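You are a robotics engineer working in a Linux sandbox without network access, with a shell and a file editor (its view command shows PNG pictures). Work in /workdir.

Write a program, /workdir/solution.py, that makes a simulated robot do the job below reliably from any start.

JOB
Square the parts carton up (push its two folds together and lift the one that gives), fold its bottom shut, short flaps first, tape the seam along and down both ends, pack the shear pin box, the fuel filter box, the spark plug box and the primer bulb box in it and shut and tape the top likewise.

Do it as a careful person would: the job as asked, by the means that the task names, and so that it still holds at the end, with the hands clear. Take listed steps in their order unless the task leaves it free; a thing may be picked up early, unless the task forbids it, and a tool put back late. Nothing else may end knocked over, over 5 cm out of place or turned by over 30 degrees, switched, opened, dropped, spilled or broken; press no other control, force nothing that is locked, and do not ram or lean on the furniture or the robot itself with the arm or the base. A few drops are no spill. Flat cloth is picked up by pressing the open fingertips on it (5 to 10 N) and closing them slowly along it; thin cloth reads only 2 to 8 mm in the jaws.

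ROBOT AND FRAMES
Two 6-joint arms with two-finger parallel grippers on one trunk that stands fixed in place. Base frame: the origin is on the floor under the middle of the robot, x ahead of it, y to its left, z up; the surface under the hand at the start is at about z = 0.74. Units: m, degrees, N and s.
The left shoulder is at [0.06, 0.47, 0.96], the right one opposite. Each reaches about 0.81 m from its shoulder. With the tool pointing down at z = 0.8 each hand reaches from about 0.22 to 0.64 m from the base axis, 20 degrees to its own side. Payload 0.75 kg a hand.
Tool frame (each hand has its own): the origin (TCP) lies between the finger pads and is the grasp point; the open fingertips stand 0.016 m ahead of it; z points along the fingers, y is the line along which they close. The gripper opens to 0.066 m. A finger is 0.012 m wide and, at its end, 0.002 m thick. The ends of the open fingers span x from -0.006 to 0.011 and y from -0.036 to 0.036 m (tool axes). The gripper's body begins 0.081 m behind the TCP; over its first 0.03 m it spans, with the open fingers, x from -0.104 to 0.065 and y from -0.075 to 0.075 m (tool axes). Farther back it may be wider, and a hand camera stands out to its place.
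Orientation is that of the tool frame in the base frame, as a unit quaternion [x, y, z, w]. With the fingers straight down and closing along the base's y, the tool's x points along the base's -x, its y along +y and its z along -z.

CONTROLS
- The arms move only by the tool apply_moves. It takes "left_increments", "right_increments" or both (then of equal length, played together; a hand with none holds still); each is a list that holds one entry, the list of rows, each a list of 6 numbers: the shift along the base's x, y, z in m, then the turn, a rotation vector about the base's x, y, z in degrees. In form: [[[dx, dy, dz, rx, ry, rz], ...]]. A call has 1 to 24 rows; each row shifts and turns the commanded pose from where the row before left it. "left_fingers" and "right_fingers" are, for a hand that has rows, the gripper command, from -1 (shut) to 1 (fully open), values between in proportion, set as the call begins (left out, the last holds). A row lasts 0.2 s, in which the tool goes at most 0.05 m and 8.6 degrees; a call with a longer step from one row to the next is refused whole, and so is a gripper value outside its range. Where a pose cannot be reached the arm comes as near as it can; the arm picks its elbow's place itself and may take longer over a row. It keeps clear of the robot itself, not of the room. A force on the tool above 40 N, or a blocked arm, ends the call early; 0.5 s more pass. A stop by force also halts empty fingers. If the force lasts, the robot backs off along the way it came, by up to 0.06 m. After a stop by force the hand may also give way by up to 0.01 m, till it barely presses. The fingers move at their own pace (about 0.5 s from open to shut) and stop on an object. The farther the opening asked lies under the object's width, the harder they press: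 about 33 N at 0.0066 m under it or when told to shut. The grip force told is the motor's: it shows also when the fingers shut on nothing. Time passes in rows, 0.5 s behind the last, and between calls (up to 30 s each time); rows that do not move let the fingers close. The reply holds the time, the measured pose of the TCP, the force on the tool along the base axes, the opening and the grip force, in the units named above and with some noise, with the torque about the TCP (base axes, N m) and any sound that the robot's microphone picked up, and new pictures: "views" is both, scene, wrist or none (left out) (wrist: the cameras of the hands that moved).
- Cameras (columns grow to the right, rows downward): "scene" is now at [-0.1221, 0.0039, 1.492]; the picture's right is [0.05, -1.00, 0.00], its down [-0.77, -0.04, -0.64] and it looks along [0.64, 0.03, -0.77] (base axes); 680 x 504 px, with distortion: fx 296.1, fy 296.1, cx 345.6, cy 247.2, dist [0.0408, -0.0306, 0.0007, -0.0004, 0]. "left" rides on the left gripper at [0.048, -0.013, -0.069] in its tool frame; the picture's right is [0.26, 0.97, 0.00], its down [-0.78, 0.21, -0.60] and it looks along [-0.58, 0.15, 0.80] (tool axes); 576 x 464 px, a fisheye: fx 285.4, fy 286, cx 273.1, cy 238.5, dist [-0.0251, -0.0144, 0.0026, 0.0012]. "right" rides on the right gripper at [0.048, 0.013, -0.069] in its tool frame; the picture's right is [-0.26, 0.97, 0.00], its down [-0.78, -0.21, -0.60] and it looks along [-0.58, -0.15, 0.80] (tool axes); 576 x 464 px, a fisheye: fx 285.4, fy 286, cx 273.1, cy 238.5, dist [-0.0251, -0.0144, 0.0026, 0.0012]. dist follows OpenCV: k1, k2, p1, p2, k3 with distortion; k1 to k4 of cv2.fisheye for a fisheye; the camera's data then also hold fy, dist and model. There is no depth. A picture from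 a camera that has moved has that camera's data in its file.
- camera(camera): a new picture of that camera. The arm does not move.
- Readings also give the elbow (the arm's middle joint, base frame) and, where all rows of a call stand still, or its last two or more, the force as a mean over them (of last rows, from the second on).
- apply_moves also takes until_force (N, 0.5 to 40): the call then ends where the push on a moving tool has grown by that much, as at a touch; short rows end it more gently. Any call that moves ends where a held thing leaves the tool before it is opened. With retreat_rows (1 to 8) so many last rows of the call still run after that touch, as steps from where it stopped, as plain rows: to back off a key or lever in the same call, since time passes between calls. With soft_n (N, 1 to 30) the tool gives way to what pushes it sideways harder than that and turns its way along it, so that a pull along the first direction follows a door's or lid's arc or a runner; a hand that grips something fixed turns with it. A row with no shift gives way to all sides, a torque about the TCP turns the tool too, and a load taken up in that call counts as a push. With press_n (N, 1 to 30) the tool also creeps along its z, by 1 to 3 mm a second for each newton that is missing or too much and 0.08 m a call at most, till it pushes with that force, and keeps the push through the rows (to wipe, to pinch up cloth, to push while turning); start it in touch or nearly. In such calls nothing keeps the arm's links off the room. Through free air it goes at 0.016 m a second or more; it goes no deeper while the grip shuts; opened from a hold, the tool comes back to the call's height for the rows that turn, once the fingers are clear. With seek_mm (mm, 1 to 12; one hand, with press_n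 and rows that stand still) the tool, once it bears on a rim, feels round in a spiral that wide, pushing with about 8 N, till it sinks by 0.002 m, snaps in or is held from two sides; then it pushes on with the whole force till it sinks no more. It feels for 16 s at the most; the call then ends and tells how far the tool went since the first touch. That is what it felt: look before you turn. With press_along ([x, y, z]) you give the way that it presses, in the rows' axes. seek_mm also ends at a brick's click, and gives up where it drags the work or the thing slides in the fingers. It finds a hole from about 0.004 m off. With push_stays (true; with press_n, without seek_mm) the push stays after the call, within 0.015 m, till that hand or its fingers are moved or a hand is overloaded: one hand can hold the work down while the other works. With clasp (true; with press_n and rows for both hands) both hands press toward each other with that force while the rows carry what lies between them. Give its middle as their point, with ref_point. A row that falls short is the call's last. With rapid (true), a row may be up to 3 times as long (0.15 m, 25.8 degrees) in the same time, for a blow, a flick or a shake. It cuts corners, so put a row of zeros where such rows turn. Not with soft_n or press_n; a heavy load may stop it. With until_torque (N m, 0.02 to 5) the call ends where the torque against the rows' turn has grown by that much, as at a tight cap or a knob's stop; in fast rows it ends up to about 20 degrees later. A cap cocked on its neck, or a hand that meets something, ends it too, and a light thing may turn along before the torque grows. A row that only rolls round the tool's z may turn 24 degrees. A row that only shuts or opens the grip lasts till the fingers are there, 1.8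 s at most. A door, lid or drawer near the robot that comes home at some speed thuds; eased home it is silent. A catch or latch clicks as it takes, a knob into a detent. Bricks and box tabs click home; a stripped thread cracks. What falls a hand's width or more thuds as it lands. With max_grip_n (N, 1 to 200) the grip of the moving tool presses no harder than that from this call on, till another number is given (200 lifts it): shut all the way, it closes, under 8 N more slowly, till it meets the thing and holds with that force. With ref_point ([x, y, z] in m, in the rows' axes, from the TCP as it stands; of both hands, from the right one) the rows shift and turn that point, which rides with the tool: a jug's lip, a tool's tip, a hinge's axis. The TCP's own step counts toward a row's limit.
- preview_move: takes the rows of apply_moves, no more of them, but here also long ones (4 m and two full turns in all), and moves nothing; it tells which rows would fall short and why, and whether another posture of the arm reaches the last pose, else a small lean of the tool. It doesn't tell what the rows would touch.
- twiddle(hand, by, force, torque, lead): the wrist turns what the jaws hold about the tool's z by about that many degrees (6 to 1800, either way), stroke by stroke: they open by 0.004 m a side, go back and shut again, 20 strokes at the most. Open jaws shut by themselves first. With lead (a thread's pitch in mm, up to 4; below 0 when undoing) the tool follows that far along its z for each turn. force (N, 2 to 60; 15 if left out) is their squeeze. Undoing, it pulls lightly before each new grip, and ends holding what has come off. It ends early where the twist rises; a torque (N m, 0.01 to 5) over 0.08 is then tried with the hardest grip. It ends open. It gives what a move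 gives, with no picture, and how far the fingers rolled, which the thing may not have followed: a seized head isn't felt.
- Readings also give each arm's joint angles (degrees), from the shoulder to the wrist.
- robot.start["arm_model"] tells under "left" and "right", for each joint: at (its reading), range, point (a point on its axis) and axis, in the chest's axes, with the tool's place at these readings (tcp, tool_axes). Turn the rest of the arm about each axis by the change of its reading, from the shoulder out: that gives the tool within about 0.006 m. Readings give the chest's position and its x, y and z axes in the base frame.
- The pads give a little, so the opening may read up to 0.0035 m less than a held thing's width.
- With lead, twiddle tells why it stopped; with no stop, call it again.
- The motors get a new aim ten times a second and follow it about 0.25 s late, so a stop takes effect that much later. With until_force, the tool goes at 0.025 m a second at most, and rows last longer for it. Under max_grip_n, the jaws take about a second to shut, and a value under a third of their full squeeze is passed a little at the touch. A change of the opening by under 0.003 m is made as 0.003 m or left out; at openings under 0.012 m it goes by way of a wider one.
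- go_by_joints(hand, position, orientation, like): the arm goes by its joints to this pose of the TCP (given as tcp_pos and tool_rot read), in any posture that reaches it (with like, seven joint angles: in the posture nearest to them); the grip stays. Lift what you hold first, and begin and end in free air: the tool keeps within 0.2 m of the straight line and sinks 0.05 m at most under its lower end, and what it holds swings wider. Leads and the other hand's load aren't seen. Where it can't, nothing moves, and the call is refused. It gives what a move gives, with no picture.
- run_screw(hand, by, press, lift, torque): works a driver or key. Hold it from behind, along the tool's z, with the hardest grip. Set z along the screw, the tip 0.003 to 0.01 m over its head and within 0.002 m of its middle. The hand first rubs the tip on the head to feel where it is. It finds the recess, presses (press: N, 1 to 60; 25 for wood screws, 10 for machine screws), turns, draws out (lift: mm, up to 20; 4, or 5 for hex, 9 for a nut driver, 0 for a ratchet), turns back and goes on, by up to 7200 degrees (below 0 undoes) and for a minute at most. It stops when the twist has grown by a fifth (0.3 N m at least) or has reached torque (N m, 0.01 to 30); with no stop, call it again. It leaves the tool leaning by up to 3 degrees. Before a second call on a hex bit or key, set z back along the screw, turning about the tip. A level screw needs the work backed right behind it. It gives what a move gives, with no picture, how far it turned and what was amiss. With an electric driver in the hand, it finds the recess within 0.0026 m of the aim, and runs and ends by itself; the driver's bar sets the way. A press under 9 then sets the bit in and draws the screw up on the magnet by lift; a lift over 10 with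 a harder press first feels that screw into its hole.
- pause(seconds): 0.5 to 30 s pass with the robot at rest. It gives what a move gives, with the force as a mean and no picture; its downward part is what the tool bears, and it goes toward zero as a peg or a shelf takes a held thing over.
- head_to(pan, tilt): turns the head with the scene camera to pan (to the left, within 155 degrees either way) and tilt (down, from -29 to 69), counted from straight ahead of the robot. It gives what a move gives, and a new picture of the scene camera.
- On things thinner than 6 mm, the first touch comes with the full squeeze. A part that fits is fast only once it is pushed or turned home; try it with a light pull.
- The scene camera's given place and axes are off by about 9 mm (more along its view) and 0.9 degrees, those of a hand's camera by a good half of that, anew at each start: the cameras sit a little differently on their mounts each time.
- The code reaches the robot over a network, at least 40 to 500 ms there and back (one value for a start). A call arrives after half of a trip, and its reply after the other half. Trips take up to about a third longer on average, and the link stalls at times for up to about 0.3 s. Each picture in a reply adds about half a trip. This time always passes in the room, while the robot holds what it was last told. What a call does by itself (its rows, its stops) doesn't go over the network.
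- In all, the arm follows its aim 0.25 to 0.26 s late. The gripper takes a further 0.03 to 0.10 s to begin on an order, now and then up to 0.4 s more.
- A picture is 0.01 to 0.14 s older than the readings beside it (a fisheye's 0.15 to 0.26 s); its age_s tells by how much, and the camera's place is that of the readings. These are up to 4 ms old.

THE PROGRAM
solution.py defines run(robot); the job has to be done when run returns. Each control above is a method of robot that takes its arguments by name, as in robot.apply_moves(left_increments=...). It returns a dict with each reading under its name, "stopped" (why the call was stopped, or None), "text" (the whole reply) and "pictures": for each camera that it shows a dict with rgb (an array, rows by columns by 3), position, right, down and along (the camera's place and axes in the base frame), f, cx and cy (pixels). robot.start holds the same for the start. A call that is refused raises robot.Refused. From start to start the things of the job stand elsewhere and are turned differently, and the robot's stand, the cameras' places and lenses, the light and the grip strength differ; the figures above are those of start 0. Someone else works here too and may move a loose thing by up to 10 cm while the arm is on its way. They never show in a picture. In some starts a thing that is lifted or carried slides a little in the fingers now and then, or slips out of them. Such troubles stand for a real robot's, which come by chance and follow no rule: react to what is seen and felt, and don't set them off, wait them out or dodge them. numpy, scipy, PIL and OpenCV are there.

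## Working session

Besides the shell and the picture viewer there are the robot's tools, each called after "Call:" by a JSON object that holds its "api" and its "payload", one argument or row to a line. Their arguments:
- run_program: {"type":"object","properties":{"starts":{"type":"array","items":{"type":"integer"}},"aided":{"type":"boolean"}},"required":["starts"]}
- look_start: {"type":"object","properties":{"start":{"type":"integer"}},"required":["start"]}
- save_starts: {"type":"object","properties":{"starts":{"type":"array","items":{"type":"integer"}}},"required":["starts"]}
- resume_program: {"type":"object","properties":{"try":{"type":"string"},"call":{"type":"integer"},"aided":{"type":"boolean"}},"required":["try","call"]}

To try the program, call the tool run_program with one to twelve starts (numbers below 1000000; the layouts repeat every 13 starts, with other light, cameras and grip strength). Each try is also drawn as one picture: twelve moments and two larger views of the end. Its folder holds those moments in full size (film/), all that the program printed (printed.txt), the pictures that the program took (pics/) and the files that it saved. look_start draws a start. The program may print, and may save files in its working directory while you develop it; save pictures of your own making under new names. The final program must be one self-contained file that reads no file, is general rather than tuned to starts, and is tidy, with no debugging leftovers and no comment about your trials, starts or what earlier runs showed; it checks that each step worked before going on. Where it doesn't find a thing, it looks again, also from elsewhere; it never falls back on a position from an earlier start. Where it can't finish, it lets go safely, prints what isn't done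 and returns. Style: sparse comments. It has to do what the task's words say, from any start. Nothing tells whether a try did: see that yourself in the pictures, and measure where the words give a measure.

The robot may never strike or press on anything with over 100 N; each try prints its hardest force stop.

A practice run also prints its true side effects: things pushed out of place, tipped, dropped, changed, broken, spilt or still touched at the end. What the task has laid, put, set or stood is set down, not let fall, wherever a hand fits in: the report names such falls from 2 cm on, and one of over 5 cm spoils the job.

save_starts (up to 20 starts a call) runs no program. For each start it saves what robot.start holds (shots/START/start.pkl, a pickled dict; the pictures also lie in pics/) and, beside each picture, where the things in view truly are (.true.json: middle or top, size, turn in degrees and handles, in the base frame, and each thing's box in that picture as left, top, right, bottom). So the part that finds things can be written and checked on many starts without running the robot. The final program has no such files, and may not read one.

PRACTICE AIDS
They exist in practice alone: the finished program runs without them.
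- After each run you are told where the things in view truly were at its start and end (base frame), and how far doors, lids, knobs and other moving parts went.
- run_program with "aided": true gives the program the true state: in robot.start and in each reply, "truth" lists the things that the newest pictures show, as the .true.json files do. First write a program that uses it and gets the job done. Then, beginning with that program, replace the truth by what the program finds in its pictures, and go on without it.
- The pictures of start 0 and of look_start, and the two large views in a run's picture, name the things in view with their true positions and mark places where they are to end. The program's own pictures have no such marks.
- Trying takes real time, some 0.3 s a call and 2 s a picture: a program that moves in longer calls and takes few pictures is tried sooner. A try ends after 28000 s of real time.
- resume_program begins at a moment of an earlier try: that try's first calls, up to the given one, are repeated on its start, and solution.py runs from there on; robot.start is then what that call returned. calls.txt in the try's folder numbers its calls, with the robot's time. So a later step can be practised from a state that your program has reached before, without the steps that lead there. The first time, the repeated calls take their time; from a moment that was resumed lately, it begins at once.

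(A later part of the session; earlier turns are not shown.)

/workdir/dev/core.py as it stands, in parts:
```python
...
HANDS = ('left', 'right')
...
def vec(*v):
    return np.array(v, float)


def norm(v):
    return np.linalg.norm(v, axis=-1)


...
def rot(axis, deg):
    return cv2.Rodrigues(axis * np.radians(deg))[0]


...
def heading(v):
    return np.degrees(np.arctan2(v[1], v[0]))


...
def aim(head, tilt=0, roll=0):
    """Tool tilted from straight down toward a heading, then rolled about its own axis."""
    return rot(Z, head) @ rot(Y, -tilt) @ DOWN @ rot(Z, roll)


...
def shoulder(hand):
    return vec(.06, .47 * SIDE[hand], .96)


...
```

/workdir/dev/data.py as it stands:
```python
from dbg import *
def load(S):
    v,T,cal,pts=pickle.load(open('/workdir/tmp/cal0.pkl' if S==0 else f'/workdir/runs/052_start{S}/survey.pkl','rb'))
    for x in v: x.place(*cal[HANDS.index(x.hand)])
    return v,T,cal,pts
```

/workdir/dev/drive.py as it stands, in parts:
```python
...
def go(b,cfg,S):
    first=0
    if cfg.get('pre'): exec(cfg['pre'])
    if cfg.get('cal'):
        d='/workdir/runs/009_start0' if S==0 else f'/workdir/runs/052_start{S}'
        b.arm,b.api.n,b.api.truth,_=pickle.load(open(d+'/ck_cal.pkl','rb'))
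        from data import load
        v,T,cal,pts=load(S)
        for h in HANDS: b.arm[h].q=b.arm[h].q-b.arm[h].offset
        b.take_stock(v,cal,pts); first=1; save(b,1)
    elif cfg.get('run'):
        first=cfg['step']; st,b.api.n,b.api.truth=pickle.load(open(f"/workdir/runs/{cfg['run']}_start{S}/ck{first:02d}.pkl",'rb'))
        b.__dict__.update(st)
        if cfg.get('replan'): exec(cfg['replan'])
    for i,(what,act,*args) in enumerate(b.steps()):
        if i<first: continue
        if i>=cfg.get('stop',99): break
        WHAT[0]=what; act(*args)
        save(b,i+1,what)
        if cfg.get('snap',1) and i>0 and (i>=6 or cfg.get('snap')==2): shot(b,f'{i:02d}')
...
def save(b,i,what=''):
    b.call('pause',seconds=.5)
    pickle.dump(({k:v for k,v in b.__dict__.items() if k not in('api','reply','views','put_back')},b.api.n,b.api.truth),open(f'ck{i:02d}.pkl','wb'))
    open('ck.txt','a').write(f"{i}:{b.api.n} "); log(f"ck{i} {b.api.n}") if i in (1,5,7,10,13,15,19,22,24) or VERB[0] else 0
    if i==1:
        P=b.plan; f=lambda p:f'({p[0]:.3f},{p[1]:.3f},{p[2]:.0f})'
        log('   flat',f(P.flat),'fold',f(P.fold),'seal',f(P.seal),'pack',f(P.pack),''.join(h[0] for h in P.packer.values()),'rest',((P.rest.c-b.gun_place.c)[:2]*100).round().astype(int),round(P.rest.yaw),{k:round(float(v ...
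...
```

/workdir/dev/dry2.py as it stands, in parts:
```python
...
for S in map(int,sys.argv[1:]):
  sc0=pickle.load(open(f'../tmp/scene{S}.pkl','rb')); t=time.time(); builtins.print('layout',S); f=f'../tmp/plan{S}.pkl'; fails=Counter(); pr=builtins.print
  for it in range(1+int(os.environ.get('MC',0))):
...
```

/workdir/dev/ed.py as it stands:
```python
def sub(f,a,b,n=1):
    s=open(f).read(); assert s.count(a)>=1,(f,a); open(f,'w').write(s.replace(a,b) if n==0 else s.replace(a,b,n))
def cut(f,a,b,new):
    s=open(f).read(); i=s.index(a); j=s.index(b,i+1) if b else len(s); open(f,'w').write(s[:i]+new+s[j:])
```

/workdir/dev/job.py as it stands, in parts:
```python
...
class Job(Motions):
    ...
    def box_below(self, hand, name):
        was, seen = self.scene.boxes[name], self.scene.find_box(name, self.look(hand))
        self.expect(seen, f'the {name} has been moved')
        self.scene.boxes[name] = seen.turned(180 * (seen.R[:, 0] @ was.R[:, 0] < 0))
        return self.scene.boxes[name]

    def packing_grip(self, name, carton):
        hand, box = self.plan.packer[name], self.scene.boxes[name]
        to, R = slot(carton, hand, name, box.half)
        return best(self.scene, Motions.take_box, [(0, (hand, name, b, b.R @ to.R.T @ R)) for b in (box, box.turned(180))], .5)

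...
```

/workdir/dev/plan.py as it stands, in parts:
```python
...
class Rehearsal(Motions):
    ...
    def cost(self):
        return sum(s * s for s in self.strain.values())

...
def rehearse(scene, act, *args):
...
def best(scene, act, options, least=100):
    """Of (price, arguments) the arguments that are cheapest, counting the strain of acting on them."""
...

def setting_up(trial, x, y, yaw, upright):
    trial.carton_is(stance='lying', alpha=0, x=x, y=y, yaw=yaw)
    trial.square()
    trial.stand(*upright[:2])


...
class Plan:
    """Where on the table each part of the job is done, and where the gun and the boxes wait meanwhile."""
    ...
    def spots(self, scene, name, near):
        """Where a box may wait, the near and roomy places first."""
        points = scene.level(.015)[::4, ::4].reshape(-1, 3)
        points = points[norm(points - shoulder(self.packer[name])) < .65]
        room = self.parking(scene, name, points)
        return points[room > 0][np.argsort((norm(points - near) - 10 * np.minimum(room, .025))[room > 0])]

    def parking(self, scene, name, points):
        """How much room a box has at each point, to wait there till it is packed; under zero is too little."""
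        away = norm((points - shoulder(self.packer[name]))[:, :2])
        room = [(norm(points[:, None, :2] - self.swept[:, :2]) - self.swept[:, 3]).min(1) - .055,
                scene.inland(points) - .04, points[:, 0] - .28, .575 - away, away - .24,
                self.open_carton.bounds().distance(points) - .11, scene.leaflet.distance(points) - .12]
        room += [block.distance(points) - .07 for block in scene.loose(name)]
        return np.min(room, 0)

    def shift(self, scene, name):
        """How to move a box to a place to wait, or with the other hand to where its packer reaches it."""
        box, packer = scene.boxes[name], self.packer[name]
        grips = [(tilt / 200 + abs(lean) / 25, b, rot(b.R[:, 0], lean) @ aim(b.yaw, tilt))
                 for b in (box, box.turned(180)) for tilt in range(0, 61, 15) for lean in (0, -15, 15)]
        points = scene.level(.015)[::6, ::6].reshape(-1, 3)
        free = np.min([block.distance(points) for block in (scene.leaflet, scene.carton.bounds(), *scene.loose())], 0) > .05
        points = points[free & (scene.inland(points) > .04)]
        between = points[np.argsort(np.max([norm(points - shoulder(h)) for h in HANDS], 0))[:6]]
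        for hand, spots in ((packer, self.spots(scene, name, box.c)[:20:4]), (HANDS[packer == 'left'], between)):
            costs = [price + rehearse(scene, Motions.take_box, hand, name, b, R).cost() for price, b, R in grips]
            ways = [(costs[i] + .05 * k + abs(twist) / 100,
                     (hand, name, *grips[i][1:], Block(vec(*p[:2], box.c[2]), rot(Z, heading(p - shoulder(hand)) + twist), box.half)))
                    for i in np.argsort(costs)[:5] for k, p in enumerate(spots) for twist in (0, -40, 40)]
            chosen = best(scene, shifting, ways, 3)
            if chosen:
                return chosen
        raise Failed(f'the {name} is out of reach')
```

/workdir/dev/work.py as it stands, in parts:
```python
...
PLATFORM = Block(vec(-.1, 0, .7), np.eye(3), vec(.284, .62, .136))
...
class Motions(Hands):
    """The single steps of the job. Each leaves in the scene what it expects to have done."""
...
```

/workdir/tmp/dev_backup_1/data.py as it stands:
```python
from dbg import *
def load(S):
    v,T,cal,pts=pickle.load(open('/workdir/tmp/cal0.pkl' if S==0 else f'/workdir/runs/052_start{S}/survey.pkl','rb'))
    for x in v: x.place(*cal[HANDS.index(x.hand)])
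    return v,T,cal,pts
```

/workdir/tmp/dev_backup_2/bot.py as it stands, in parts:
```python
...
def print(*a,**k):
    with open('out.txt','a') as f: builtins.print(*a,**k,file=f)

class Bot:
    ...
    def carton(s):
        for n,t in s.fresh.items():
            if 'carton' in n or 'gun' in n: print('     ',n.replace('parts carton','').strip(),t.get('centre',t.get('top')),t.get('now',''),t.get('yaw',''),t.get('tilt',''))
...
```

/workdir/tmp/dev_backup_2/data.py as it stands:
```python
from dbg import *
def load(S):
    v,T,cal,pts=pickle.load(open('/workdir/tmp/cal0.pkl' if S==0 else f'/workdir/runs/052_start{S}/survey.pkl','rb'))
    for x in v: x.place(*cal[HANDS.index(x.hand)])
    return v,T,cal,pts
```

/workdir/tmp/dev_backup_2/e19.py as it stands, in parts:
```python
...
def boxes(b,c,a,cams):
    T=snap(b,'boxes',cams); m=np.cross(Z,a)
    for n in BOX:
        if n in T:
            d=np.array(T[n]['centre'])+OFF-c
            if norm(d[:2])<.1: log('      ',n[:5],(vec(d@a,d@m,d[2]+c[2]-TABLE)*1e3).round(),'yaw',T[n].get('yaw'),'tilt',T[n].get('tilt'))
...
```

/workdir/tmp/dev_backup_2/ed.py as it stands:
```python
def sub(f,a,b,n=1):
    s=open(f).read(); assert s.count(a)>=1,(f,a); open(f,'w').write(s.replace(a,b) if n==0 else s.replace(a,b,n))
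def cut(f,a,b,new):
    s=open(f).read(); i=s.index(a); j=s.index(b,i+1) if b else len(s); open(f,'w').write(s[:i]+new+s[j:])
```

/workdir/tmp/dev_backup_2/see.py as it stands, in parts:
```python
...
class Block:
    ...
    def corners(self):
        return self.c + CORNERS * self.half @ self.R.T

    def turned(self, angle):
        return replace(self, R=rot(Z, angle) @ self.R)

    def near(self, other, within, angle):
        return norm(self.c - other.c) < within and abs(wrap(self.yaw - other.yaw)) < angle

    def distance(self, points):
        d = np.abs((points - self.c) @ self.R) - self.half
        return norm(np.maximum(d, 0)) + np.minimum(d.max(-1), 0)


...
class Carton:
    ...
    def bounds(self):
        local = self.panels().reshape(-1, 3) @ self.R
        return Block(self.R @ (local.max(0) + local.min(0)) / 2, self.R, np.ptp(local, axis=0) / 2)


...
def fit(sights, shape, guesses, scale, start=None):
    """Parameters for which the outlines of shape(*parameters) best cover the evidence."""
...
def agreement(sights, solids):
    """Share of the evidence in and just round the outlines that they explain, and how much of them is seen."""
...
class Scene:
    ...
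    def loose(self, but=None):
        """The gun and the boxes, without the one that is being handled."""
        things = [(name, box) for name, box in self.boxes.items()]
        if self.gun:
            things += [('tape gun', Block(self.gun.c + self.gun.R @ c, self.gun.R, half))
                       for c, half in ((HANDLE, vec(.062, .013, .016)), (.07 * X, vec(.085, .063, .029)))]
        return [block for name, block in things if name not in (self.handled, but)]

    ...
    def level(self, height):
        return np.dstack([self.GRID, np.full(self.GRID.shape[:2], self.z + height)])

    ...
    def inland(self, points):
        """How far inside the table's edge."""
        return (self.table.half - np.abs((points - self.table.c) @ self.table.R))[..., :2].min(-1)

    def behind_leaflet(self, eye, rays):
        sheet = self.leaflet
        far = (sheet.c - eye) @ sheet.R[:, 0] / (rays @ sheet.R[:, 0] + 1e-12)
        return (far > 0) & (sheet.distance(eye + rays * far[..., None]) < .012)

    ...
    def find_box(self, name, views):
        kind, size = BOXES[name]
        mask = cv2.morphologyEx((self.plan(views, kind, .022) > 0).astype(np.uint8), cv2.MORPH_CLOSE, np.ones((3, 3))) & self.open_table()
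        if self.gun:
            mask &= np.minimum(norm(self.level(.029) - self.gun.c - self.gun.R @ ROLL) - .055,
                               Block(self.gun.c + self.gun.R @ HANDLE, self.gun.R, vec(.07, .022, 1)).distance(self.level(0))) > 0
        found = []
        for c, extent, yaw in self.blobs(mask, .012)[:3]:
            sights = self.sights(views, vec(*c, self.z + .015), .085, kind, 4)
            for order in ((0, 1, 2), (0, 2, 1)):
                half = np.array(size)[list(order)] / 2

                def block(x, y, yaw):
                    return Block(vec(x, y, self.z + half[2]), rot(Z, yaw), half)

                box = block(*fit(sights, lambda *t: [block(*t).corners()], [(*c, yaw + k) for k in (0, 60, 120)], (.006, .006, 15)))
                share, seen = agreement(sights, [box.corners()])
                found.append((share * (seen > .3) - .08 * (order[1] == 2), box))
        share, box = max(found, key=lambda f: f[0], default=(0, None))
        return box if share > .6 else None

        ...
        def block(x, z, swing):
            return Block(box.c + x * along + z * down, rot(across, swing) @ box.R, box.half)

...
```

```bash
cd /workdir/dev && cat > t22.py <<'E'
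import sys
from data import *
from job import *
import plan
S=int(sys.argv[1]); sc=pickle.load(open(f'../tmp/scene{S}.pkl','rb')); P=pickle.load(open(f'../tmp/plan{S}.pkl','rb'))
print({k:(b.c[:2].round(2),round(b.yaw)) for k,b in sc.boxes.items()},P.packer,P.strain)
sh=lambda t:{a:round(float(v),1) for a,v in t.strain.items() if v>.2}
for name in BOXES:
    box=sc.boxes[name]; print(name,len(P.spots(sc,name,box.c)),P.spots(sc,name,box.c)[:20:4,:2].round(2).tolist())
    try:
        h,_,b,R,to=P.shift(sc,name); print('  ',h,to.c.round(2),round(to.yaw),sh(rehearse(sc,shifting,h,name,b,R,to)))
        if h==P.packer[name]: sc.boxes[name]=to
        else:
            sc.boxes[name]=to; h,_,b,R,to=P.shift(sc,name); print('  ',h,to.c.round(2),round(to.yaw),sh(rehearse(sc,shifting,h,name,b,R,to))); sc.boxes[name]=to
    except Failed as e:
        print('  ',e); box=sc.boxes[name]
        for hand in HANDS:
          for k in (0,90,180,270):
            b=box.turned(k); b=replace(b,half=b.half[[1,0,2]]) if k%180 else b
            for tilt in (0,15,30,45,60):
                o=[sh(rehearse(sc,Motions.take_box,hand,name,b,rot(b.R[:,0],lean)@aim(b.yaw,tilt))) for lean in (0,-15,15)]
                if any('reach' not in x for x in o): print('    ',hand,k,tilt,o)
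E
python3 t22.py 3 | cut -c1-330 & python3 t22.py 6 | cut -c1-330 > ../tmp/d2.txt; wait; cat ../tmp/d2.txt
```

```text
{'shear pin box': (array([ 0.59, -0.16]), -70), 'fuel filter box': (array([0.27, 0.28]), 141), 'spark plug box': (array([0.25, 0.13]), -24), 'primer bulb box': (array([0.66, 0.09]), 3)} {'shear pin box': 'left', 'primer bulb box': 'left', 'fuel filter box': 'left', 'spark plug box': 'left'} {'leaflet': 0, 'platform': 0, 'edge': 
shear pin box 341 [[0.32, 0.39], [0.31, 0.39], [0.34, 0.41], [0.31, 0.41], [0.34, 0.39]]
   right [ 0.39 -0.04  0.75] 53 {}
   left [0.32 0.39 0.75] -16 {'limits': 0.4}
fuel filter box 318 [[0.29, 0.28], [0.32, 0.52], [0.34, 0.55], [0.36, 0.57], [0.31, 0.55]]
   left [0.29 0.28 0.76] -39 {}
spark plug box 314 [[0.32, 0.52], [0.34, 0.55], [0.36, 0.57], [0.34, 0.52], [0.31, 0.6]]
   left [0.32 0.52 0.75] -29 {}
primer bulb box 275 [[0.58, 0.6], [0.58, 0.63], [0.53, 0.63], [0.55, 0.62], [0.47, 0.63]]
   the primer bulb box is out of reach
     left 0 30 [{'reach': 30.0}, {'limits': 0.9}, {'reach': 30.0}]
     left 0 45 [{'limits': 0.9, 'reach': 30.0}, {'limits': 0.2}, {'reach': 30.0}]
     left 0 60 [{'table': 0.8, 'limits': 1.0}, {'table': 0.8, 'limits': 0.4}, {'limits': 0.6, 'reach': 30.0}]
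{'shear pin box': (array([ 0.6 , -0.15]), -142), 'fuel filter box': (array([0.32, 0.35]), 62), 'spark plug box': (array([0.26, 0.28]), 154), 'primer bulb box': (array([ 0.64, -0.07]), 137)} {'shear pin box': 'left', 'primer bulb box': 'left', 'fuel filter box': 'left', 'spark plug box': 'left'} {'leaflet': np.float64(0.541576839
shear pin box 367 [[0.61, 0.5], [0.6, 0.57], [0.61, 0.49], [0.61, 0.54], [0.58, 0.62]]
   the shear pin box is out of reach
     right 90 0 [{'reach': 30.0}, {'reach': 30.0}, {}]
     right 90 15 [{'reach': 30.0}, {'reach': 30.0}, {}]
     right 90 30 [{'reach': 30.0}, {'reach': 30.0}, {}]
     right 90 45 [{'reach': 30.0}, {'reach': 30.0}, {'limits': 1.0}]
     right 180 15 [{}, {}, {}]
     right 180 30 [{}, {}, {}]
     right 180 45 [{}, {}, {}]
     right 180 60 [{}, {'reach': 30.0}, {}]
     right 270 0 [{'reach': 30.0}, {}, {'reach': 30.0}]
     right 270 15 [{'reach': 30.0}, {}, {'reach': 30.0}]
fuel filter box 383 [[0.31, 0.38], [0.31, 0.36], [0.34, 0.34], [0.31, 0.58], [0.29, 0.39]]
   left [0.31 0.38 0.76] -21 {}
spark plug box 367 [[0.31, 0.58], [0.31, 0.62], [0.34, 0.6], [0.32, 0.58], [0.32, 0.65]]
   left [0.31 0.58 0.75] 25 {'platform': 0.4}
primer bulb box 315 [[0.61, 0.5], [0.6, 0.57], [0.61, 0.49], [0.56, 0.58], [0.58, 0.62]]
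   the primer bulb box is out of reach
     right 270 30 [{'reach': 30.0}, {'limits': 1.0, 'stretch': 0.2}, {'reach': 30.0}]
     right 270 45 [{}, {}, {'limits': 0.5}]
     right 270 60 [{'things': 1.9, 'table': 0.8}, {'limits': 0.8, 'reach': 30.0}, {'things': 2.0, 'table': 0.8}]
```

```bash
cd /workdir/dev && cat > t23.py <<'E'
import sys
from data import *
from job import *
import plan
S=6; scene=pickle.load(open(f'../tmp/scene{S}.pkl','rb')); P=pickle.load(open(f'../tmp/plan{S}.pkl','rb'))
sh=lambda t:{a:round(float(v),1) for a,v in t.strain.items() if v>.2}
print(scene.carton,sh(P))
points = scene.level(.015)[::6, ::6].reshape(-1, 3)
free = np.min([block.distance(points) for block in (scene.leaflet, scene.carton.bounds(), *scene.loose())], 0) > .05
points = points[free & (scene.inland(points) > .04)]
between = points[np.argsort(np.max([norm(points - shoulder(h)) for h in HANDS], 0))[:12]]
print(between.round(2).tolist())
for p in between[:8]:
    print(p.round(2),[round(norm((p-shoulder(h))[:2]),2) for h in HANDS],scene.carton.bounds().distance(p).round(3),scene.inland(p).round(3))
E
python3 t23.py
```

```text
Carton(stance='lying', table=np.float64(0.739623405699181), x=np.float64(0.47308363571705403), y=np.float64(0.1217993281077383), yaw=np.float64(-54.35137044892542), alpha=0, short=0, left=0, right=0) {'leaflet': 0.5, 'edge': 1.1, 'table': 1.9, 'limits': 0.9, 'wrist': 0.6, 'load': 0.5}
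[[0.22, 0.2, 0.75], [0.2, 0.22, 0.75], [0.22, 0.22, 0.75], [0.17, 0.25, 0.75], [0.15, 0.27, 0.75], [0.12, 0.3, 0.75], [0.15, 0.3, 0.75], [0.1, 0.32, 0.75], [0.12, 0.32, 0.75], [0.15, 0.32, 0.75], [0.7, -0.02, 0.75], [0.1, 0.34, 0.75]]
[0.22 0.2  0.75] [np.float64(0.31), np.float64(0.69)] 0.055 0.051
[0.2  0.22 0.75] [np.float64(0.28), np.float64(0.71)] 0.083 0.051
[0.22 0.22 0.75] [np.float64(0.29), np.float64(0.71)] 0.061 0.068
[0.17 0.25 0.75] [np.float64(0.25), np.float64(0.73)] 0.114 0.051
[0.15 0.27 0.75] [np.float64(0.22), np.float64(0.75)] 0.146 0.051
[0.12 0.3  0.75] [np.float64(0.19), np.float64(0.77)] 0.179 0.051
[0.15 0.3  0.75] [np.float64(0.19), np.float64(0.77)] 0.16 0.068
[0.1  0.32 0.75] [np.float64(0.16), np.float64(0.79)] 0.213 0.051
```

```bash
cd /workdir/dev && python3 - <<'E'
from ed import *
sub('see.py','''    def near(self, other, within, angle):''','''    def quarters(self):
        """The same block, with its first axis pointing to each of its four sides."""
        return [Block(self.c, rot(Z, 90 * k) @ self.R, self.half[[k % 2, 1 - k % 2, 2]]) for k in range(4)]

    def near(self, other, within, angle):''')
sub('see.py','''    def behind_leaflet(self, eye, rays):''','''    def off_flat(self, points):
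        """How far beside the carton; under zero is on it while it lies flat."""
        if self.carton.alpha:
            return np.maximum(self.carton.bounds().distance(points), 0)
        return Block(self.carton.c, rot(Z, self.carton.yaw), vec(.171, .117, 1)).distance(points)

    def resting(self, x, y, yaw, half):
        return Block(vec(x, y, self.z + half[2] + .008 * (self.off_flat(vec(x, y, self.z)) < 0)), rot(Z, yaw), half)

    def behind_leaflet(self, eye, rays):''')
cut('see.py',"                half = np.array(size)[list(order)] / 2","                share, seen = agreement(sights, [box.corners()])","""                half = np.array(size)[list(order)] / 2
                box = self.resting(*fit(sights, lambda *t: [self.resting(*t, half).corners()],
                                        [(*c, yaw + k) for k in (0, 60, 120)], (.006, .006, 15)), half)
""")
cut('job.py',"        self.scene.boxes[name] = seen.turned(180","    def packing_grip","""        alike = [b for b in seen.quarters() if (b.half[0] > b.half[1]) == (was.half[0] > was.half[1])]
        self.scene.boxes[name] = max(alike, key=lambda b: b.R[:, 0] @ was.R[:, 0])
        return self.scene.boxes[name]

""")
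sub('plan.py',"""                self.open_carton.bounds().distance(points) - .11, scene.leaflet.distance(points) - .12]
""","""                self.open_carton.bounds().distance(points) - .11, scene.leaflet.distance(points) - .12,
                (scene.leaflet.c - points) @ scene.leaflet.R[:, 0]]
""")
cut('plan.py',"        grips = [(tilt / 200 + abs(lean) / 25","            chosen = best(scene, shifting","""        grips = [(tilt / 200 + abs(lean) / 25 + .5 * (b.half[1] > b.half[0]), b, rot(b.R[:, 0], lean) @ aim(b.yaw, tilt))
                 for b in box.quarters() if b.half[1] < .028 for tilt in range(0, 61, 15) for lean in (0, -15, 15)]
        points = scene.level(.015)[::6, ::6].reshape(-1, 3)
        room = [block.distance(points) for block in (scene.leaflet, *scene.loose())] + [np.abs(scene.off_flat(points))]
        points = points[(np.min(room, 0) > .05) & (scene.inland(points) > .04) & (points[:, 0] > .3)]
        between = points[np.argsort(np.max([norm(points - shoulder(h)) for h in HANDS], 0))]
        for hand, spots in ((packer, self.spots(scene, name, box.c)), (HANDS[packer == 'left'], between)):
            costs = [price + rehearse(scene, Motions.take_box, hand, name, b, R).cost() for price, b, R in grips]
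            ways = [(costs[i] + .05 * k + abs(twist) / 100,
                     (hand, name, *grips[i][1:], scene.resting(*p[:2], heading(p - shoulder(hand)) + twist, grips[i][1].half)))
                    for i in np.argsort(costs)[:5] for k, p in enumerate(apart(spots)) for twist in (0, -40, 40)]
""")
sub('plan.py','''def setting_up(''','''def apart(points, most=8):
    """The first few of some points that lie apart from each other."""
    for _ in range(most):
        if len(points):
            yield points[0]
            points = points[norm(points - points[0]) > .04]


def setting_up(''')
E
(NEW=1 MC=3 timeout 560 python3 dry2.py 3 > ../tmp/d1.txt 2>&1 &  NEW=1 MC=3 timeout 560 python3 dry2.py 6 > ../tmp/d2.txt 2>&1; wait); cat ../tmp/d1.txt ../tmp/d2.txt | cut -c1-220
```

```text
layout 3
   1 FAILED plan | there is no room to lay the boxes aside | __init__:219 < <module>:57
   70s
layout 6
   flat (0.450,-0.010,-90) fold (0.405,0.020,-90) seal (0.410,0.010,-22) pack (0.400,0.060,0) llll rest [-12  -4] -8 {'leaflet': 0.5, 'edge': 1.1, 'table': 1.9, 'limits': 0.9, 'wrist': 0.6, 'load': 0.5}
      right shear pin box to [0.48 0.01] 48
   > not yet: it does not come out right
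      left shear pin box to [0.31 0.58] 25
      left spark plug box to [0.29 0.68] 42
      right primer bulb box to [0.48 0.01] 48
   > not yet: it does not come out right
      right primer bulb box to [0.44 0.08] 56
   > not yet: it does not come out right
      right primer bulb box to [0.48 0.01] 48
   > not yet: it does not come out right
      right primer bulb box to [0.44 0.08] 56
   > not yet: it does not come out right
      right primer bulb box to [0.48 0.01] 48
   > not yet: it does not come out right
   1 FAILED laying the primer bulb box aside | it does not come out right | persist:41 < ensure:45 < park:202 < <module>:63
   95s
```

```bash
cd /workdir/dev && cat > t24.py <<'E'
import sys
from data import *
from job import *
import plan
from PIL import Image,ImageDraw
ims=[]
for S in map(int,sys.argv[1:]):
    scene=pickle.load(open(f'../tmp/scene{S}.pkl','rb')); P=pickle.load(open(f'../tmp/plan{S}.pkl','rb'))
    k=450; im=Image.new('RGB',(int(1.7*k),int(1.0*k)),'white'); d=ImageDraw.Draw(im); px=lambda p:((.9-p[1])*k,(1.0-p[0])*k)
    def poly(b,col,fill=None):
        h=cv2.convexHull(np.array([px(p) for p in b.corners()],np.float32))[:,0]; d.polygon([tuple(p) for p in h],outline=col,fill=fill)
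    poly(scene.table,'black',(235,235,235)); poly(PLATFORM,'black','gray')
    for b in P.swept[::3]: x,y=px(b); r=b[3]*k+1; d.ellipse((x-r,y-r,x+r,y+r),fill=(255,210,160))
    bare=copy(scene); bare.boxes={}
    for name,col in (('shear pin box','green'),('fuel filter box','olive')):
        for p in P.spots(bare,name,vec(0,0,0)): x,y=px(p); d.ellipse((x-2,y-2,x+2,y+2),fill=col)
    poly(scene.leaflet,'blue'); poly(scene.carton.bounds(),'brown'); poly(P.open_carton.bounds(),'orange'); poly(P.rest,'purple')
    for b in scene.loose(): poly(b,'red')
    d.text((5,5),str(S),fill='black'); ims.append(im)
W=Image.new('RGB',(ims[0].width*2,ims[0].height*((len(ims)+1)//2)),'white')
for i,im in enumerate(ims): W.paste(im,(i%2*im.width,i//2*im.height))
W.save('../tmp/m.png')
E
python3 t24.py 3 6 9 0
```

```text
(no output)
```

View /workdir/tmp/m.png

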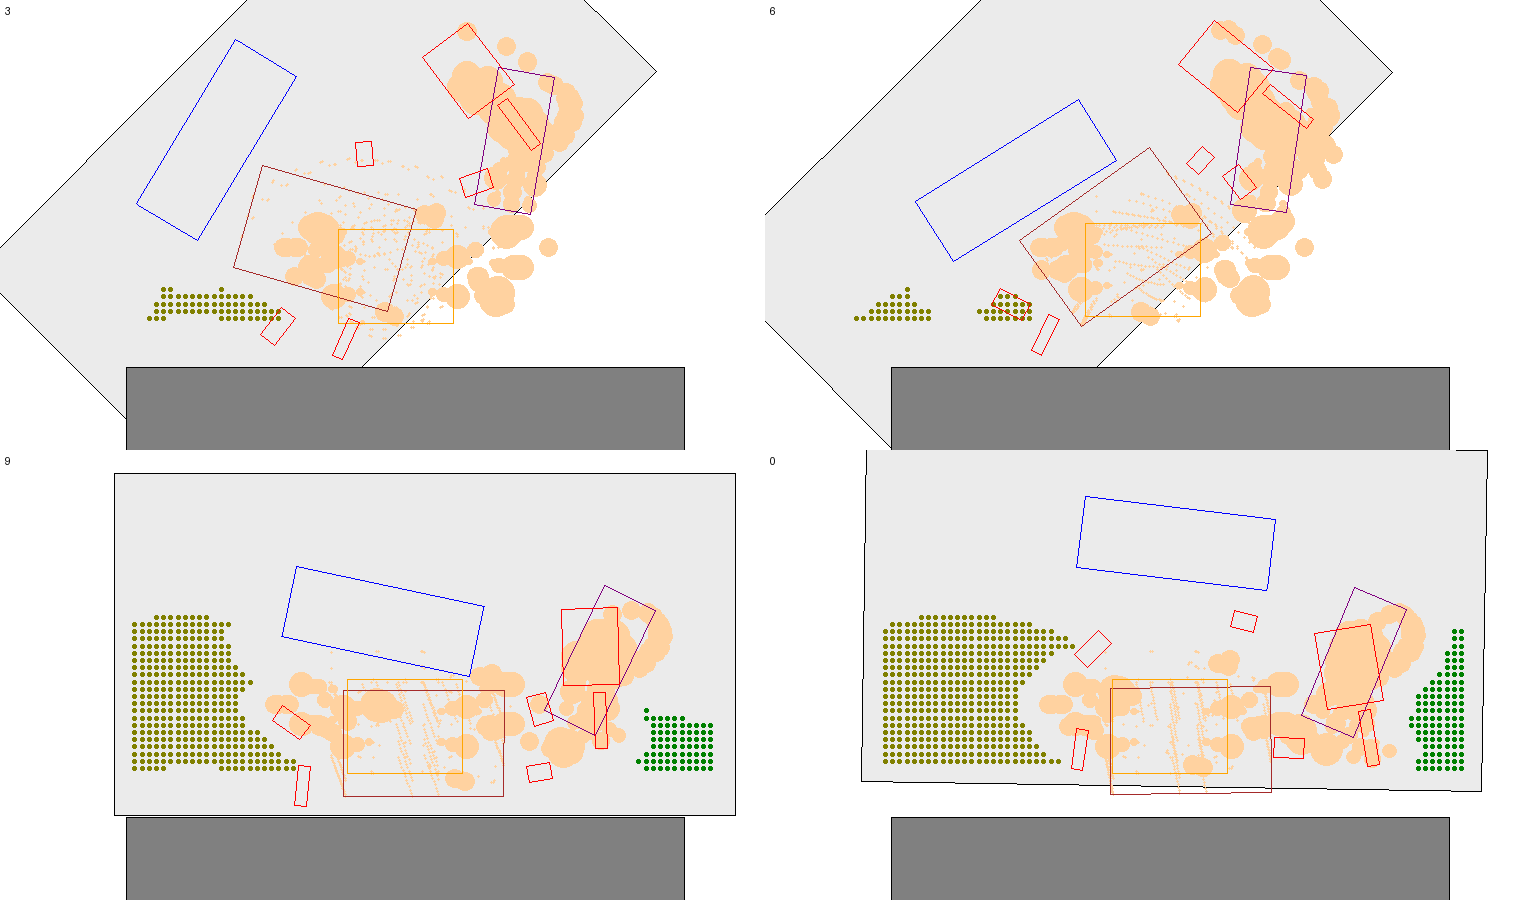

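```bash
cd /workdir/dev && python3 - <<'E'
from ed import *
sub('plan.py',"scene.inland(points) - .04, points[:, 0] - .28, .575 - away, away - .24,","scene.inland(points) - .04, PLATFORM.distance(points) - .085, .575 - away, away - .23, .74 - np.abs(points[:, 1]),")
sub('plan.py',"scene.leaflet.distance(points) - .12,","scene.leaflet.distance(points) - .085,")
E
(NEW=1 MC=3 timeout 560 python3 dry2.py 3 > ../tmp/d1.txt 2>&1 &  NEW=1 MC=3 timeout 560 python3 dry2.py 6 > ../tmp/d2.txt 2>&1; wait); cat ../tmp/d1.txt ../tmp/d2.txt | cut -c1-220
```

```text
layout 3
   1 FAILED plan | there is no room to lay the boxes aside | __init__:219 < <module>:57
   66s
layout 6
   flat (0.450,-0.010,-90) fold (0.405,0.020,-90) seal (0.410,0.010,-22) pack (0.400,0.060,0) llll rest [-12  -4] -8 {'leaflet': 0.5, 'edge': 1.1, 'table': 1.9, 'limits': 0.9, 'wrist': 0.6, 'load': 0.5}
      right shear pin box to [0.48 0.01] 48
   > not yet: it does not come out right
      left shear pin box to [0.32 0.54] 14
      left spark plug box to [0.29 0.65] 37
      right primer bulb box to [0.48 0.01] 48
   > not yet: it does not come out right
      left primer bulb box to [0.21 0.71] 58
      drag 40 -8 [ 0.69 -0.22] -8
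      slide ('left', 'right') [  0.45  -0.01 -90.  ]
      left spark plug box to [0.42 0.08] -90
      drag 20 0 [ 0.78 -0.19] 36
   > not yet: it does not come out right
      drag 50 0 [ 0.8  -0.18] 47
   2 crowd making the carton stay square shear
   1 FAILED turning the carton for taping | the right hand does not reach  | solve:48 < angles:89 < travel:111 < turn_by_flap:373 < <lambda>:240
   96s
```

```bash
cd /workdir/dev && cat > t25.py <<'E'
import sys
from data import *
from job import *
S=3; sc=pickle.load(open(f'../tmp/scene{S}.pkl','rb'))
sp=Plan.spots
def spots(self,scene,name,near):
    r=sp(self,scene,name,near); print(name,self.packer[name],len(r),r[:1].round(2),self.pack); pickle.dump(self,open('../tmp/plan3.pkl','wb')); return r
Plan.spots=spots
try: Plan(sc)
except Failed as e: print(e)
E
python3 t25.py; python3 t24.py 3 6
```

```text
shear pin box right 0 [] (np.float64(0.385), np.float64(0.02), np.float64(0.0))
fuel filter box left 94 [[0.29 0.3  0.75]] (np.float64(0.385), np.float64(0.02), np.float64(0.0))
spark plug box left 64 [[0.32 0.42 0.75]] (np.float64(0.385), np.float64(0.02), np.float64(0.0))
primer bulb box right 0 [] (np.float64(0.385), np.float64(0.02), np.float64(0.0))
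shear pin box left 94 [[0.31 0.33 0.75]] (np.float64(0.385), np.float64(0.02), np.float64(0.0))
fuel filter box left 55 [[0.32 0.46 0.75]] (np.float64(0.385), np.float64(0.02), np.float64(0.0))
spark plug box left 7 [[0.29 0.55 0.75]] (np.float64(0.385), np.float64(0.02), np.float64(0.0))
primer bulb box left 0 [] (np.float64(0.385), np.float64(0.02), np.float64(0.0))
shear pin box right 0 [] (np.float64(0.4), np.float64(0.0), np.float64(0.0))
fuel filter box right 0 [] (np.float64(0.4), np.float64(0.0), np.float64(0.0))
spark plug box right 0 [] (np.float64(0.4), np.float64(0.0), np.float64(0.0))
primer bulb box right 0 [] (np.float64(0.4), np.float64(0.0), np.float64(0.0))
there is no room to lay the boxes aside
```

View /workdir/tmp/m.png

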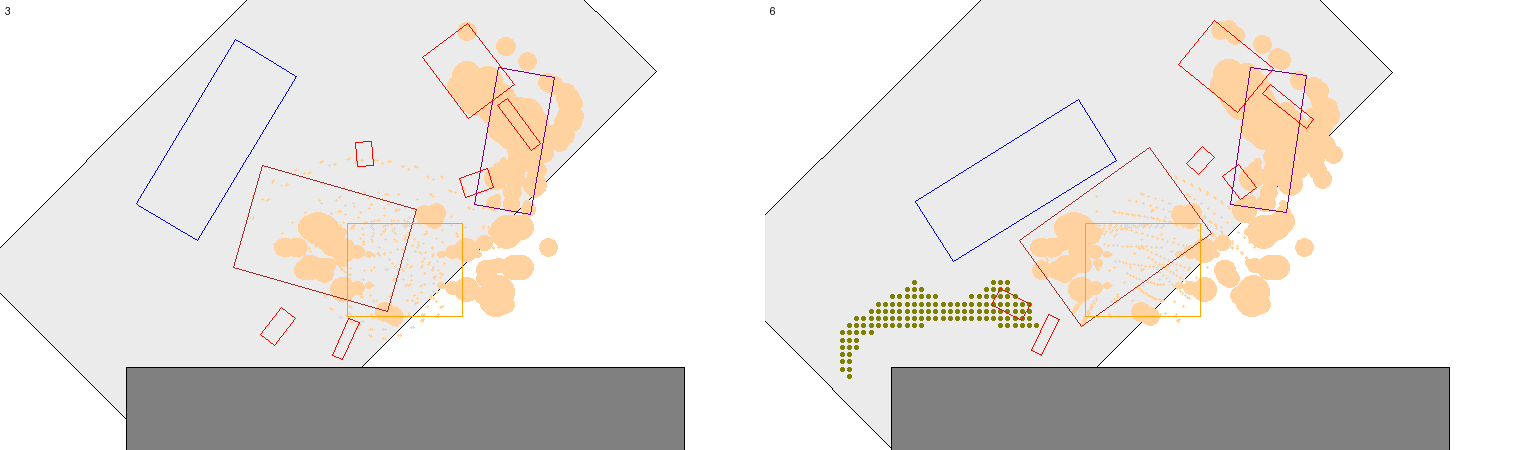

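```bash
cd /workdir/dev && python3 - <<'E'
from ed import *
sub('plan.py',"(scene.leaflet.c - points) @ scene.leaflet.R[:, 0]]","(scene.leaflet.c - points) @ scene.leaflet.R[:, 0] + .08]")
sub('plan.py',"room += [block.distance(points) - .07 for block in scene.loose(name)]","room += [2 * (block.distance(points) - .065) for block in scene.loose(name)]")
E
(NEW=1 MC=6 timeout 570 python3 dry2.py 3 0 1 2 4 5 > ../tmp/d1.txt 2>&1 &  NEW=1 MC=6 timeout 570 python3 dry2.py 6 7 8 9 10 11 12 > ../tmp/d2.txt 2>&1; wait); cat ../tmp/d1.txt ../tmp/d2.txt | grep -v "slide\|not yet\|drag 0" | cut -c1-200
```

```text
layout 3
   flat (0.450,-0.030,-90) fold (0.390,0.020,-90) seal (0.410,-0.010,-22) pack (0.385,0.020,0) llll rest [-10  -6] -10 {'table': 1.9}
      right shear pin box to [ 0.39 -0.04] 53
      left shear pin box to [0.32 0.38] -20
      left spark plug box to [0.36 0.47] -40
      left primer bulb box to [0.34 0.63] 30
      drag 30 0 [ 0.69 -0.24] -10
      left spark plug box to [0.4  0.04] -90
      drag 30 0 [ 0.79 -0.18] 37
   5 crowd making the carton stay square shear
   84s
layout 0
   flat (0.435,-0.030,-90) fold (0.390,0.000,-90) seal (0.410,-0.090,-14) pack (0.385,0.000,0) rrll rest [8 0] -23 {'table': 1.3}
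      right shear pin box to [ 0.4  -0.55] -13
      left fuel filter box to [0.56 0.28] -21
      left spark plug box to [0.32 0.31] -31
      right primer bulb box to [ 0.52 -0.63] -20
      left spark plug box to [0.4  0.02] -90
   1 crowd making the carton stay square shear
   37s
layout 1
   flat (0.435,-0.030,-90) fold (0.390,0.000,-90) seal (0.410,-0.090,-14) pack (0.385,0.000,0) rrll rest [0 0] -27 {'table': 1.7}
      right shear pin box to [ 0.37 -0.63] -27
      left fuel filter box to [0.53 0.31] -19
      left spark plug box to [0.36 0.33] -26
      right primer bulb box to [ 0.56 -0.28] 21
      left spark plug box to [0.4  0.02] -90
   2 crowd making the carton stay square shear
   59s
layout 2
   flat (0.435,-0.030,-90) fold (0.390,0.000,-90) seal (0.410,-0.090,-14) pack (0.385,0.000,0) llll rest [0 0] -51 {'leaflet': 0.9, 'table': 1.6}
      right shear pin box to [0.34 0.01] 60
      left shear pin box to [0.36 0.33] -26
      left fuel filter box to [0.56 0.28] -21
      left spark plug box to [0.48 0.38] -13
      right primer bulb box to [0.34 0.01] 60
      left primer bulb box to [0.61 0.38] -10
      left spark plug box to [0.4  0.02] -90
   2 crowd making the carton stay square shear
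   54s
layout 4
   flat (0.450,-0.030,-90) fold (0.390,0.000,-90) seal (0.410,-0.090,-14) pack (0.385,0.000,0) rrll rest [0 0] -31 {'table': 1.9}
      right shear pin box to [ 0.31 -0.57] -22
      left fuel filter box to [0.32 0.31] -31
      left spark plug box to [0.56 0.3 ] -19
      right primer bulb box to [ 0.53 -0.34] 15
      left spark plug box to [0.4  0.02] -90
   4 crowd making the carton stay square shear
   70s
layout 5
   flat (0.450,-0.030,-90) fold (0.390,0.000,-90) seal (0.410,-0.090,-14) pack (0.385,0.000,0) rrll rest [0 0] -48 {'platform': 0.3, 'table': 2.1}
      right shear pin box to [ 0.32 -0.71] -43
      left fuel filter box to [0.56 0.3 ] -19
      left spark plug box to [0.31 0.3 ] -35
      right primer bulb box to [ 0.58 -0.33] 15
      left spark plug box to [0.4  0.02] -90
   1 crowd making the carton stay square shear
   75s
layout 6
   flat (0.450,-0.010,-90) fold (0.405,0.020,-90) seal (0.410,0.010,-22) pack (0.400,0.060,0) llll rest [-12  -4] -8 {'leaflet': 0.5, 'edge': 1.1, 'table': 1.9, 'limits': 0.9, 'wrist': 0.6, 'load': 0.
      right shear pin box to [0.48 0.01] 48
      left shear pin box to [0.32 0.54] 14
      left spark plug box to [0.29 0.63] 35
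      right primer bulb box to [0.48 0.01] 48
      left primer bulb box to [0.24 0.71] 53
      drag 40 -8 [ 0.69 -0.22] -8
      left spark plug box to [0.42 0.08] -90
      drag 20 0 [ 0.78 -0.19] 36
      drag 50 0 [ 0.8  -0.18] 47
   3 crowd making the carton stay square shear
   1 FAILED turning the carton for taping | the right hand does not reach  | solve:48 < angles:89 < travel:111 < turn_by_flap:373 < <lambda>:240
   110s
layout 7
   flat (0.450,-0.030,-90) fold (0.390,0.000,-90) seal (0.410,-0.090,-14) pack (0.385,0.000,0) rrll rest [4 0] -35 {'table': 2.0}
      right shear pin box to [ 0.29 -0.41] 15
      left fuel filter box to [0.56 0.3 ] -19
      left spark plug box to [0.31 0.3 ] -35
      right primer bulb box to [ 0.31 -0.6 ] -28
      left spark plug box to [0.4  0.02] -90
   2 crowd making the carton stay square shear
   84s
layout 8
   flat (0.435,-0.030,-90) fold (0.390,0.000,-90) seal (0.410,-0.090,-14) pack (0.385,0.000,0) rrll rest [0 0] -24 {'table': 1.4}
      right shear pin box to [ 0.32 -0.52] -11
      left fuel filter box to [0.56 0.28] -21
      left spark plug box to [0.36 0.33] -26
      right primer bulb box to [ 0.58 -0.28] 20
      left spark plug box to [0.4  0.02] -90
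   1 crowd making the carton stay square shear
   41s
layout 9
   flat (0.435,-0.010,-90) fold (0.390,0.000,-90) seal (0.380,-0.150,-14) pack (0.385,0.000,0) rrll rest [ 4 -2] -26 {'leaflet': 1.0, 'platform': 0.8, 'table': 1.6}
      right shear pin box to [ 0.42 -0.57] -15
      left fuel filter box to [0.32 0.31] -31
      left spark plug box to [0.36 0.41] -12
      right primer bulb box to [ 0.31 -0.55] -18
      left spark plug box to [0.4  0.02] -90
   3 crowd making the carton stay square shear
   93s
layout 10
   flat (0.435,-0.030,-90) fold (0.390,0.000,-90) seal (0.410,-0.090,-14) pack (0.385,0.000,0) rrll rest [ 2 -2] -43 {'table': 1.4}
      left spark plug box to [0.55 0.3 ] -20
      right primer bulb box to [ 0.61 -0.41] 6
      left spark plug box to [0.4  0.02] -90
   1 crowd making the carton stay square shear
   39s
layout 11
   flat (0.435,-0.030,-90) fold (0.390,0.000,-90) seal (0.410,-0.090,-14) pack (0.385,0.000,0) rrll rest [ -2 -10] -42 {'table': 1.7}
      right shear pin box to [ 0.31 -0.63] -33
      left fuel filter box to [0.36 0.33] -26
      left spark plug box to [0.55 0.3 ] -20
      right primer bulb box to [ 0.6  -0.63] -17
      left spark plug box to [0.4  0.02] -90
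   2 crowd making the carton stay square shear
   62s
layout 12
   flat (0.435,-0.030,-90) fold (0.390,0.000,-90) seal (0.410,-0.090,-14) pack (0.385,0.000,0) rrll rest [2 0] -27 {'table': 1.2}
      right shear pin box to [ 0.37 -0.62] -25
      left fuel filter box to [0.53 0.31] -19
      left spark plug box to [0.37 0.34] -22
      right primer bulb box to [ 0.56 -0.3 ] 19
      left spark plug box to [0.4  0.02] -90
   3 crowd making the carton stay square shear
   30s
```

```bash
cd /workdir && cat solution.py && echo '{"snap":0,"stop":13,"pre":"trace_tape(b,()); _s=Job.seal; Job.seal=lambda s:(once(s),_s(s))"}' > dev/cfg.json && python3 - <<'E'
s=open('/workdir/dev/drive.py').read()
s=s.replace("if cfg.get('pre'): exec(cfg['pre'])","if cfg.get('pre'): exec(cfg['pre'],{**globals(),'b':b,'S':S})")
open('/workdir/dev/drive.py','w').write(s)
E
```

```text
import sys; sys.path.insert(0,'/workdir/dev')
from drive import run
```

Call:
{"api": "run_program", "payload": {
  "starts": [1,0],
  "aided": true
}}

```text
start 1: the program ran to its end; ended at 544 s after 289 calls; force stops 0; side effects: none; picture: runs/068_start1/film.png
truly, at the start (base frame, m): shear pin box middle [0.346, -0.28, 0.752], turned 173.0 degrees; parts carton inside top [0.376, 0.022, 0.813], turned -88.0 degrees; fuel filter box middle [0.414, 0.189, 0.758], turned -82.0 degrees; spark plug box middle [0.344, 0.232, 0.753], turned -99.0 degrees; primer bulb box middle [0.454, -0.253, 0.756], turned -66.0 degrees; parts carton back bottom flap middle [0.339, -0.119, 0.751], turned to 0.0 degrees (shut 90.0, open 0.0); parts carton back wall middle [0.423, -0.116, 0.751], turned to 178.0 degrees (shut 90.0, open 0.0); parts carton left bottom flap middle [0.337,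 0.051, 0.748], turned to 0.0 degrees (shut 90.0, open 0.0); parts carton front bottom flap middle [0.335, 0.021, 0.742], turned to 0.0 degrees (shut 90.0, open 0.0); parts carton back top flap middle [0.507, -0.113, 0.751], turned to 0.0 degrees (shut 90.0, open 0.0); parts carton left wall middle [0.417, 0.054, 0.748], turned to 2.0 degrees (shut 90.0, open 0.0); parts carton left top flap middle [0.497, 0.057, 0.748], turned to 0.0 degrees (shut 90.0, open 0.0); parts carton front top flap middle [0.502, 0.027, 0.742], turned to 0.0 degrees (shut 90.0, open 0.0)
truly, at the end (base frame, m): parts carton middle [0.403, -0.128, 0.859], turned 165.0 degrees; shear pin box middle [0.365, -0.635, 0.752], turned 152.0 degrees; parts carton inside top [0.385, -0.198, 0.901], turned 165.0 degrees; fuel filter box middle [0.533, 0.308, 0.758], turned -19.0 degrees; spark plug box middle [0.356, 0.325, 0.753], turned 154.0 degrees; primer bulb box middle [0.562, -0.285, 0.756], turned -161.0 degrees; parts carton back bottom flap middle [0.363, -0.255, 0.941], turned to 17.9 degrees (shut 90.0, open 0.0); parts carton right bottom flap middle [0.317, -0.181, 0.904], turned to 88.9 degrees (shut 90.0, open 0.0); parts carton front bottom flap middle [0.401, -0.136, 0.942], turned to 12.5 degrees (shut 90.0, open 0.0); parts carton left bottom flap middle [0.446, -0.212, 0.904], turned to 88.0 degrees (shut 90.0, open 0.0); parts carton back wall middle [0.36, -0.265, 0.859], turned to 92.8 degrees (shut 90.0, open 0.0); parts carton right wall middle [0.283, -0.171, 0.859], turned to 87.2 degrees (shut 90.0, open 0.0); parts carton left wall middle [0.48, -0.223, 0.859], turned to 87.2 degrees (shut 90.0, open 0.0); parts carton back top flap middle [0.361, -0.264, 0.775],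 turned to 1.7 degrees (shut 90.0, open 0.0); parts carton right top flap middle [0.284, -0.171, 0.779], turned to 1.2 degrees (shut 90.0, open 0.0); parts carton front top flap middle [0.403, -0.128, 0.775], turned to -0.1 degrees (shut 90.0, open 0.0)
truly, parts that move: parts carton back bottom flap turns from 90 (shut) to 0 (open) degrees: 0 at the start, -15 to 37.3 on the way, 17.9 at the end; parts carton back wall turns from 90 (shut) to 0 (open) degrees: 178 at the start, 45 to 178 on the way, 92.8 at the end; parts carton left bottom flap turns from 90 (shut) to 0 (open) degrees: 0 at the start, 0 to 162.2 on the way, 88 at the end; parts carton front bottom flap turns from 90 (shut) to 0 (open) degrees: 0 at the start, 0 to 27.3 on the way, 12.5 at the end; parts carton back top flap turns from 90 (shut) to 0 (open) degrees: 0 at the start, -0.2 to 1.7 on the way, 1.7 at the end; parts carton left wall turns from 90 (shut) to 0 (open) degrees: 2 at the start, 2 to 135 on the way, 87.2 at the end; parts carton left top flap turns from 90 (shut) to 0 (open) degrees: 0 at the start, -1.4 to 0 on the way, -1.3 at the end; parts carton front top flap turns from 90 (shut) to 0 (open) degrees: 0 at the start, -0.1 to 2.9 on the way, -0.1 at the end

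start 0: the program ran to its end; ended at 568 s after 315 calls; force stops 0; side effects: none; picture: runs/068_start0/film.png
truly, at the start (base frame, m): shear pin box middle [0.334, -0.263, 0.752], turned -90.0 degrees; parts carton inside top [0.304, 0.028, 0.813], turned -89.0 degrees; fuel filter box middle [0.548, 0.179, 0.758], turned 134.0 degrees; spark plug box middle [0.325, 0.206, 0.753], turned 172.0 degrees; primer bulb box middle [0.612, -0.16, 0.756], turned -104.0 degrees; parts carton back wall middle [0.348, -0.111, 0.751], turned to 178.0 degrees (shut 90.0, open 0.0); parts carton back bottom flap middle [0.264, -0.112, 0.751], turned to 0.0 degrees (shut 90.0, open 0.0); parts carton back top flap middle [0.431, -0.11, 0.751], turned to 0.0 degrees (shut 90.0, open 0.0); parts carton left wall middle [0.346, 0.059, 0.748], turned to 2.0 degrees (shut 90.0, open 0.0); parts carton left bottom flap middle [0.266, 0.058, 0.748], turned to 0.0 degrees (shut 90.0, open 0.0); parts carton front bottom flap middle [0.262, 0.028, 0.742], turned to 0.0 degrees (shut 90.0, open 0.0); parts carton front top flap middle [0.43, 0.03, 0.742], turned to 0.0 degrees (shut 90.0, open 0.0); parts carton left top flap middle [0.426, 0.06, 0.748], turned to 0.0 degrees (shut 90.0, open 0.0); red tape gun middle [0.445, -0.406, 0.769], turned 10.0 degrees
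truly, at the end (base frame, m): parts carton middle [0.389, -0.173, 0.859], turned 167.0 degrees; shear pin box middle [0.405, -0.548, 0.752], turned -13.0 degrees; parts carton inside top [0.373, -0.243, 0.901], turned 167.0 degrees; fuel filter box middle [0.553, 0.288, 0.758], turned 161.0 degrees; spark plug box middle [0.314, 0.315, 0.753], turned -32.0 degrees; primer bulb box middle [0.525, -0.632, 0.756], turned 161.0 degrees; parts carton front bottom flap middle [0.387, -0.18, 0.942], turned to 11.3 degrees (shut 90.0, open 0.0); parts carton back bottom flap middle [0.354, -0.303, 0.942], turned to 15.1 degrees (shut 90.0, open 0.0); parts carton right bottom flap middle [0.305, -0.229, 0.905], turned to 86.7 degrees (shut 90.0, open 0.0); parts carton left bottom flap middle [0.435, -0.256, 0.905], turned to 87.0 degrees (shut 90.0, open 0.0); parts carton right wall middle [0.271, -0.22, 0.859], turned to 87.7 degrees (shut 90.0, open 0.0); parts carton back wall middle [0.351, -0.312, 0.859], turned to 92.3 degrees (shut 90.0, open 0.0); parts carton left wall middle [0.469, -0.265, 0.859], turned to 87.7 degrees (shut 90.0, open 0.0); parts carton front top flap middle [0.389, -0.173, 0.775], turned to -0.1 degrees (shut 90.0, open 0.0); parts carton right top flap middle [0.271, -0.22, 0.779], turned to 1.1 degrees (shut 90.0, open 0.0); parts carton back top flap middle [0.352, -0.311, 0.775], turned to 1.6 degrees (shut 90.0, open 0.0)
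truly, parts that move: parts carton back wall turns from 90 (shut) to 0 (open) degrees: 178 at the start, 45 to 178 on the way, 92.3 at the end; parts carton back bottom flap turns from 90 (shut) to 0 (open) degrees: 0 at the start, -15.5 to 32.5 on the way, 15.1 at the end; parts carton back top flap turns from 90 (shut) to 0 (open) degrees: 0 at the start, -0.3 to 1.6 on the way, 1.6 at the end; parts carton left wall turns from 90 (shut) to 0 (open) degrees: 2 at the start, 2 to 135 on the way, 87.7 at the end; parts carton left bottom flap turns from 90 (shut) to 0 (open) degrees: 0 at the start, 0 to 164.3 on the way, 87 at the end; parts carton front bottom flap turns from 90 (shut) to 0 (open) degrees: 0 at the start, 0 to 25.3 on the way, 11.3 at the end; parts carton front top flap turns from 90 (shut) to 0 (open) degrees: 0 at the start, -0.1 to 2.9 on the way, -0.1 at the end; parts carton left top flap turns from 90 (shut) to 0 (open) degrees: 0 at the start, -1.4 to 0 on the way, -1.3 at the end
```

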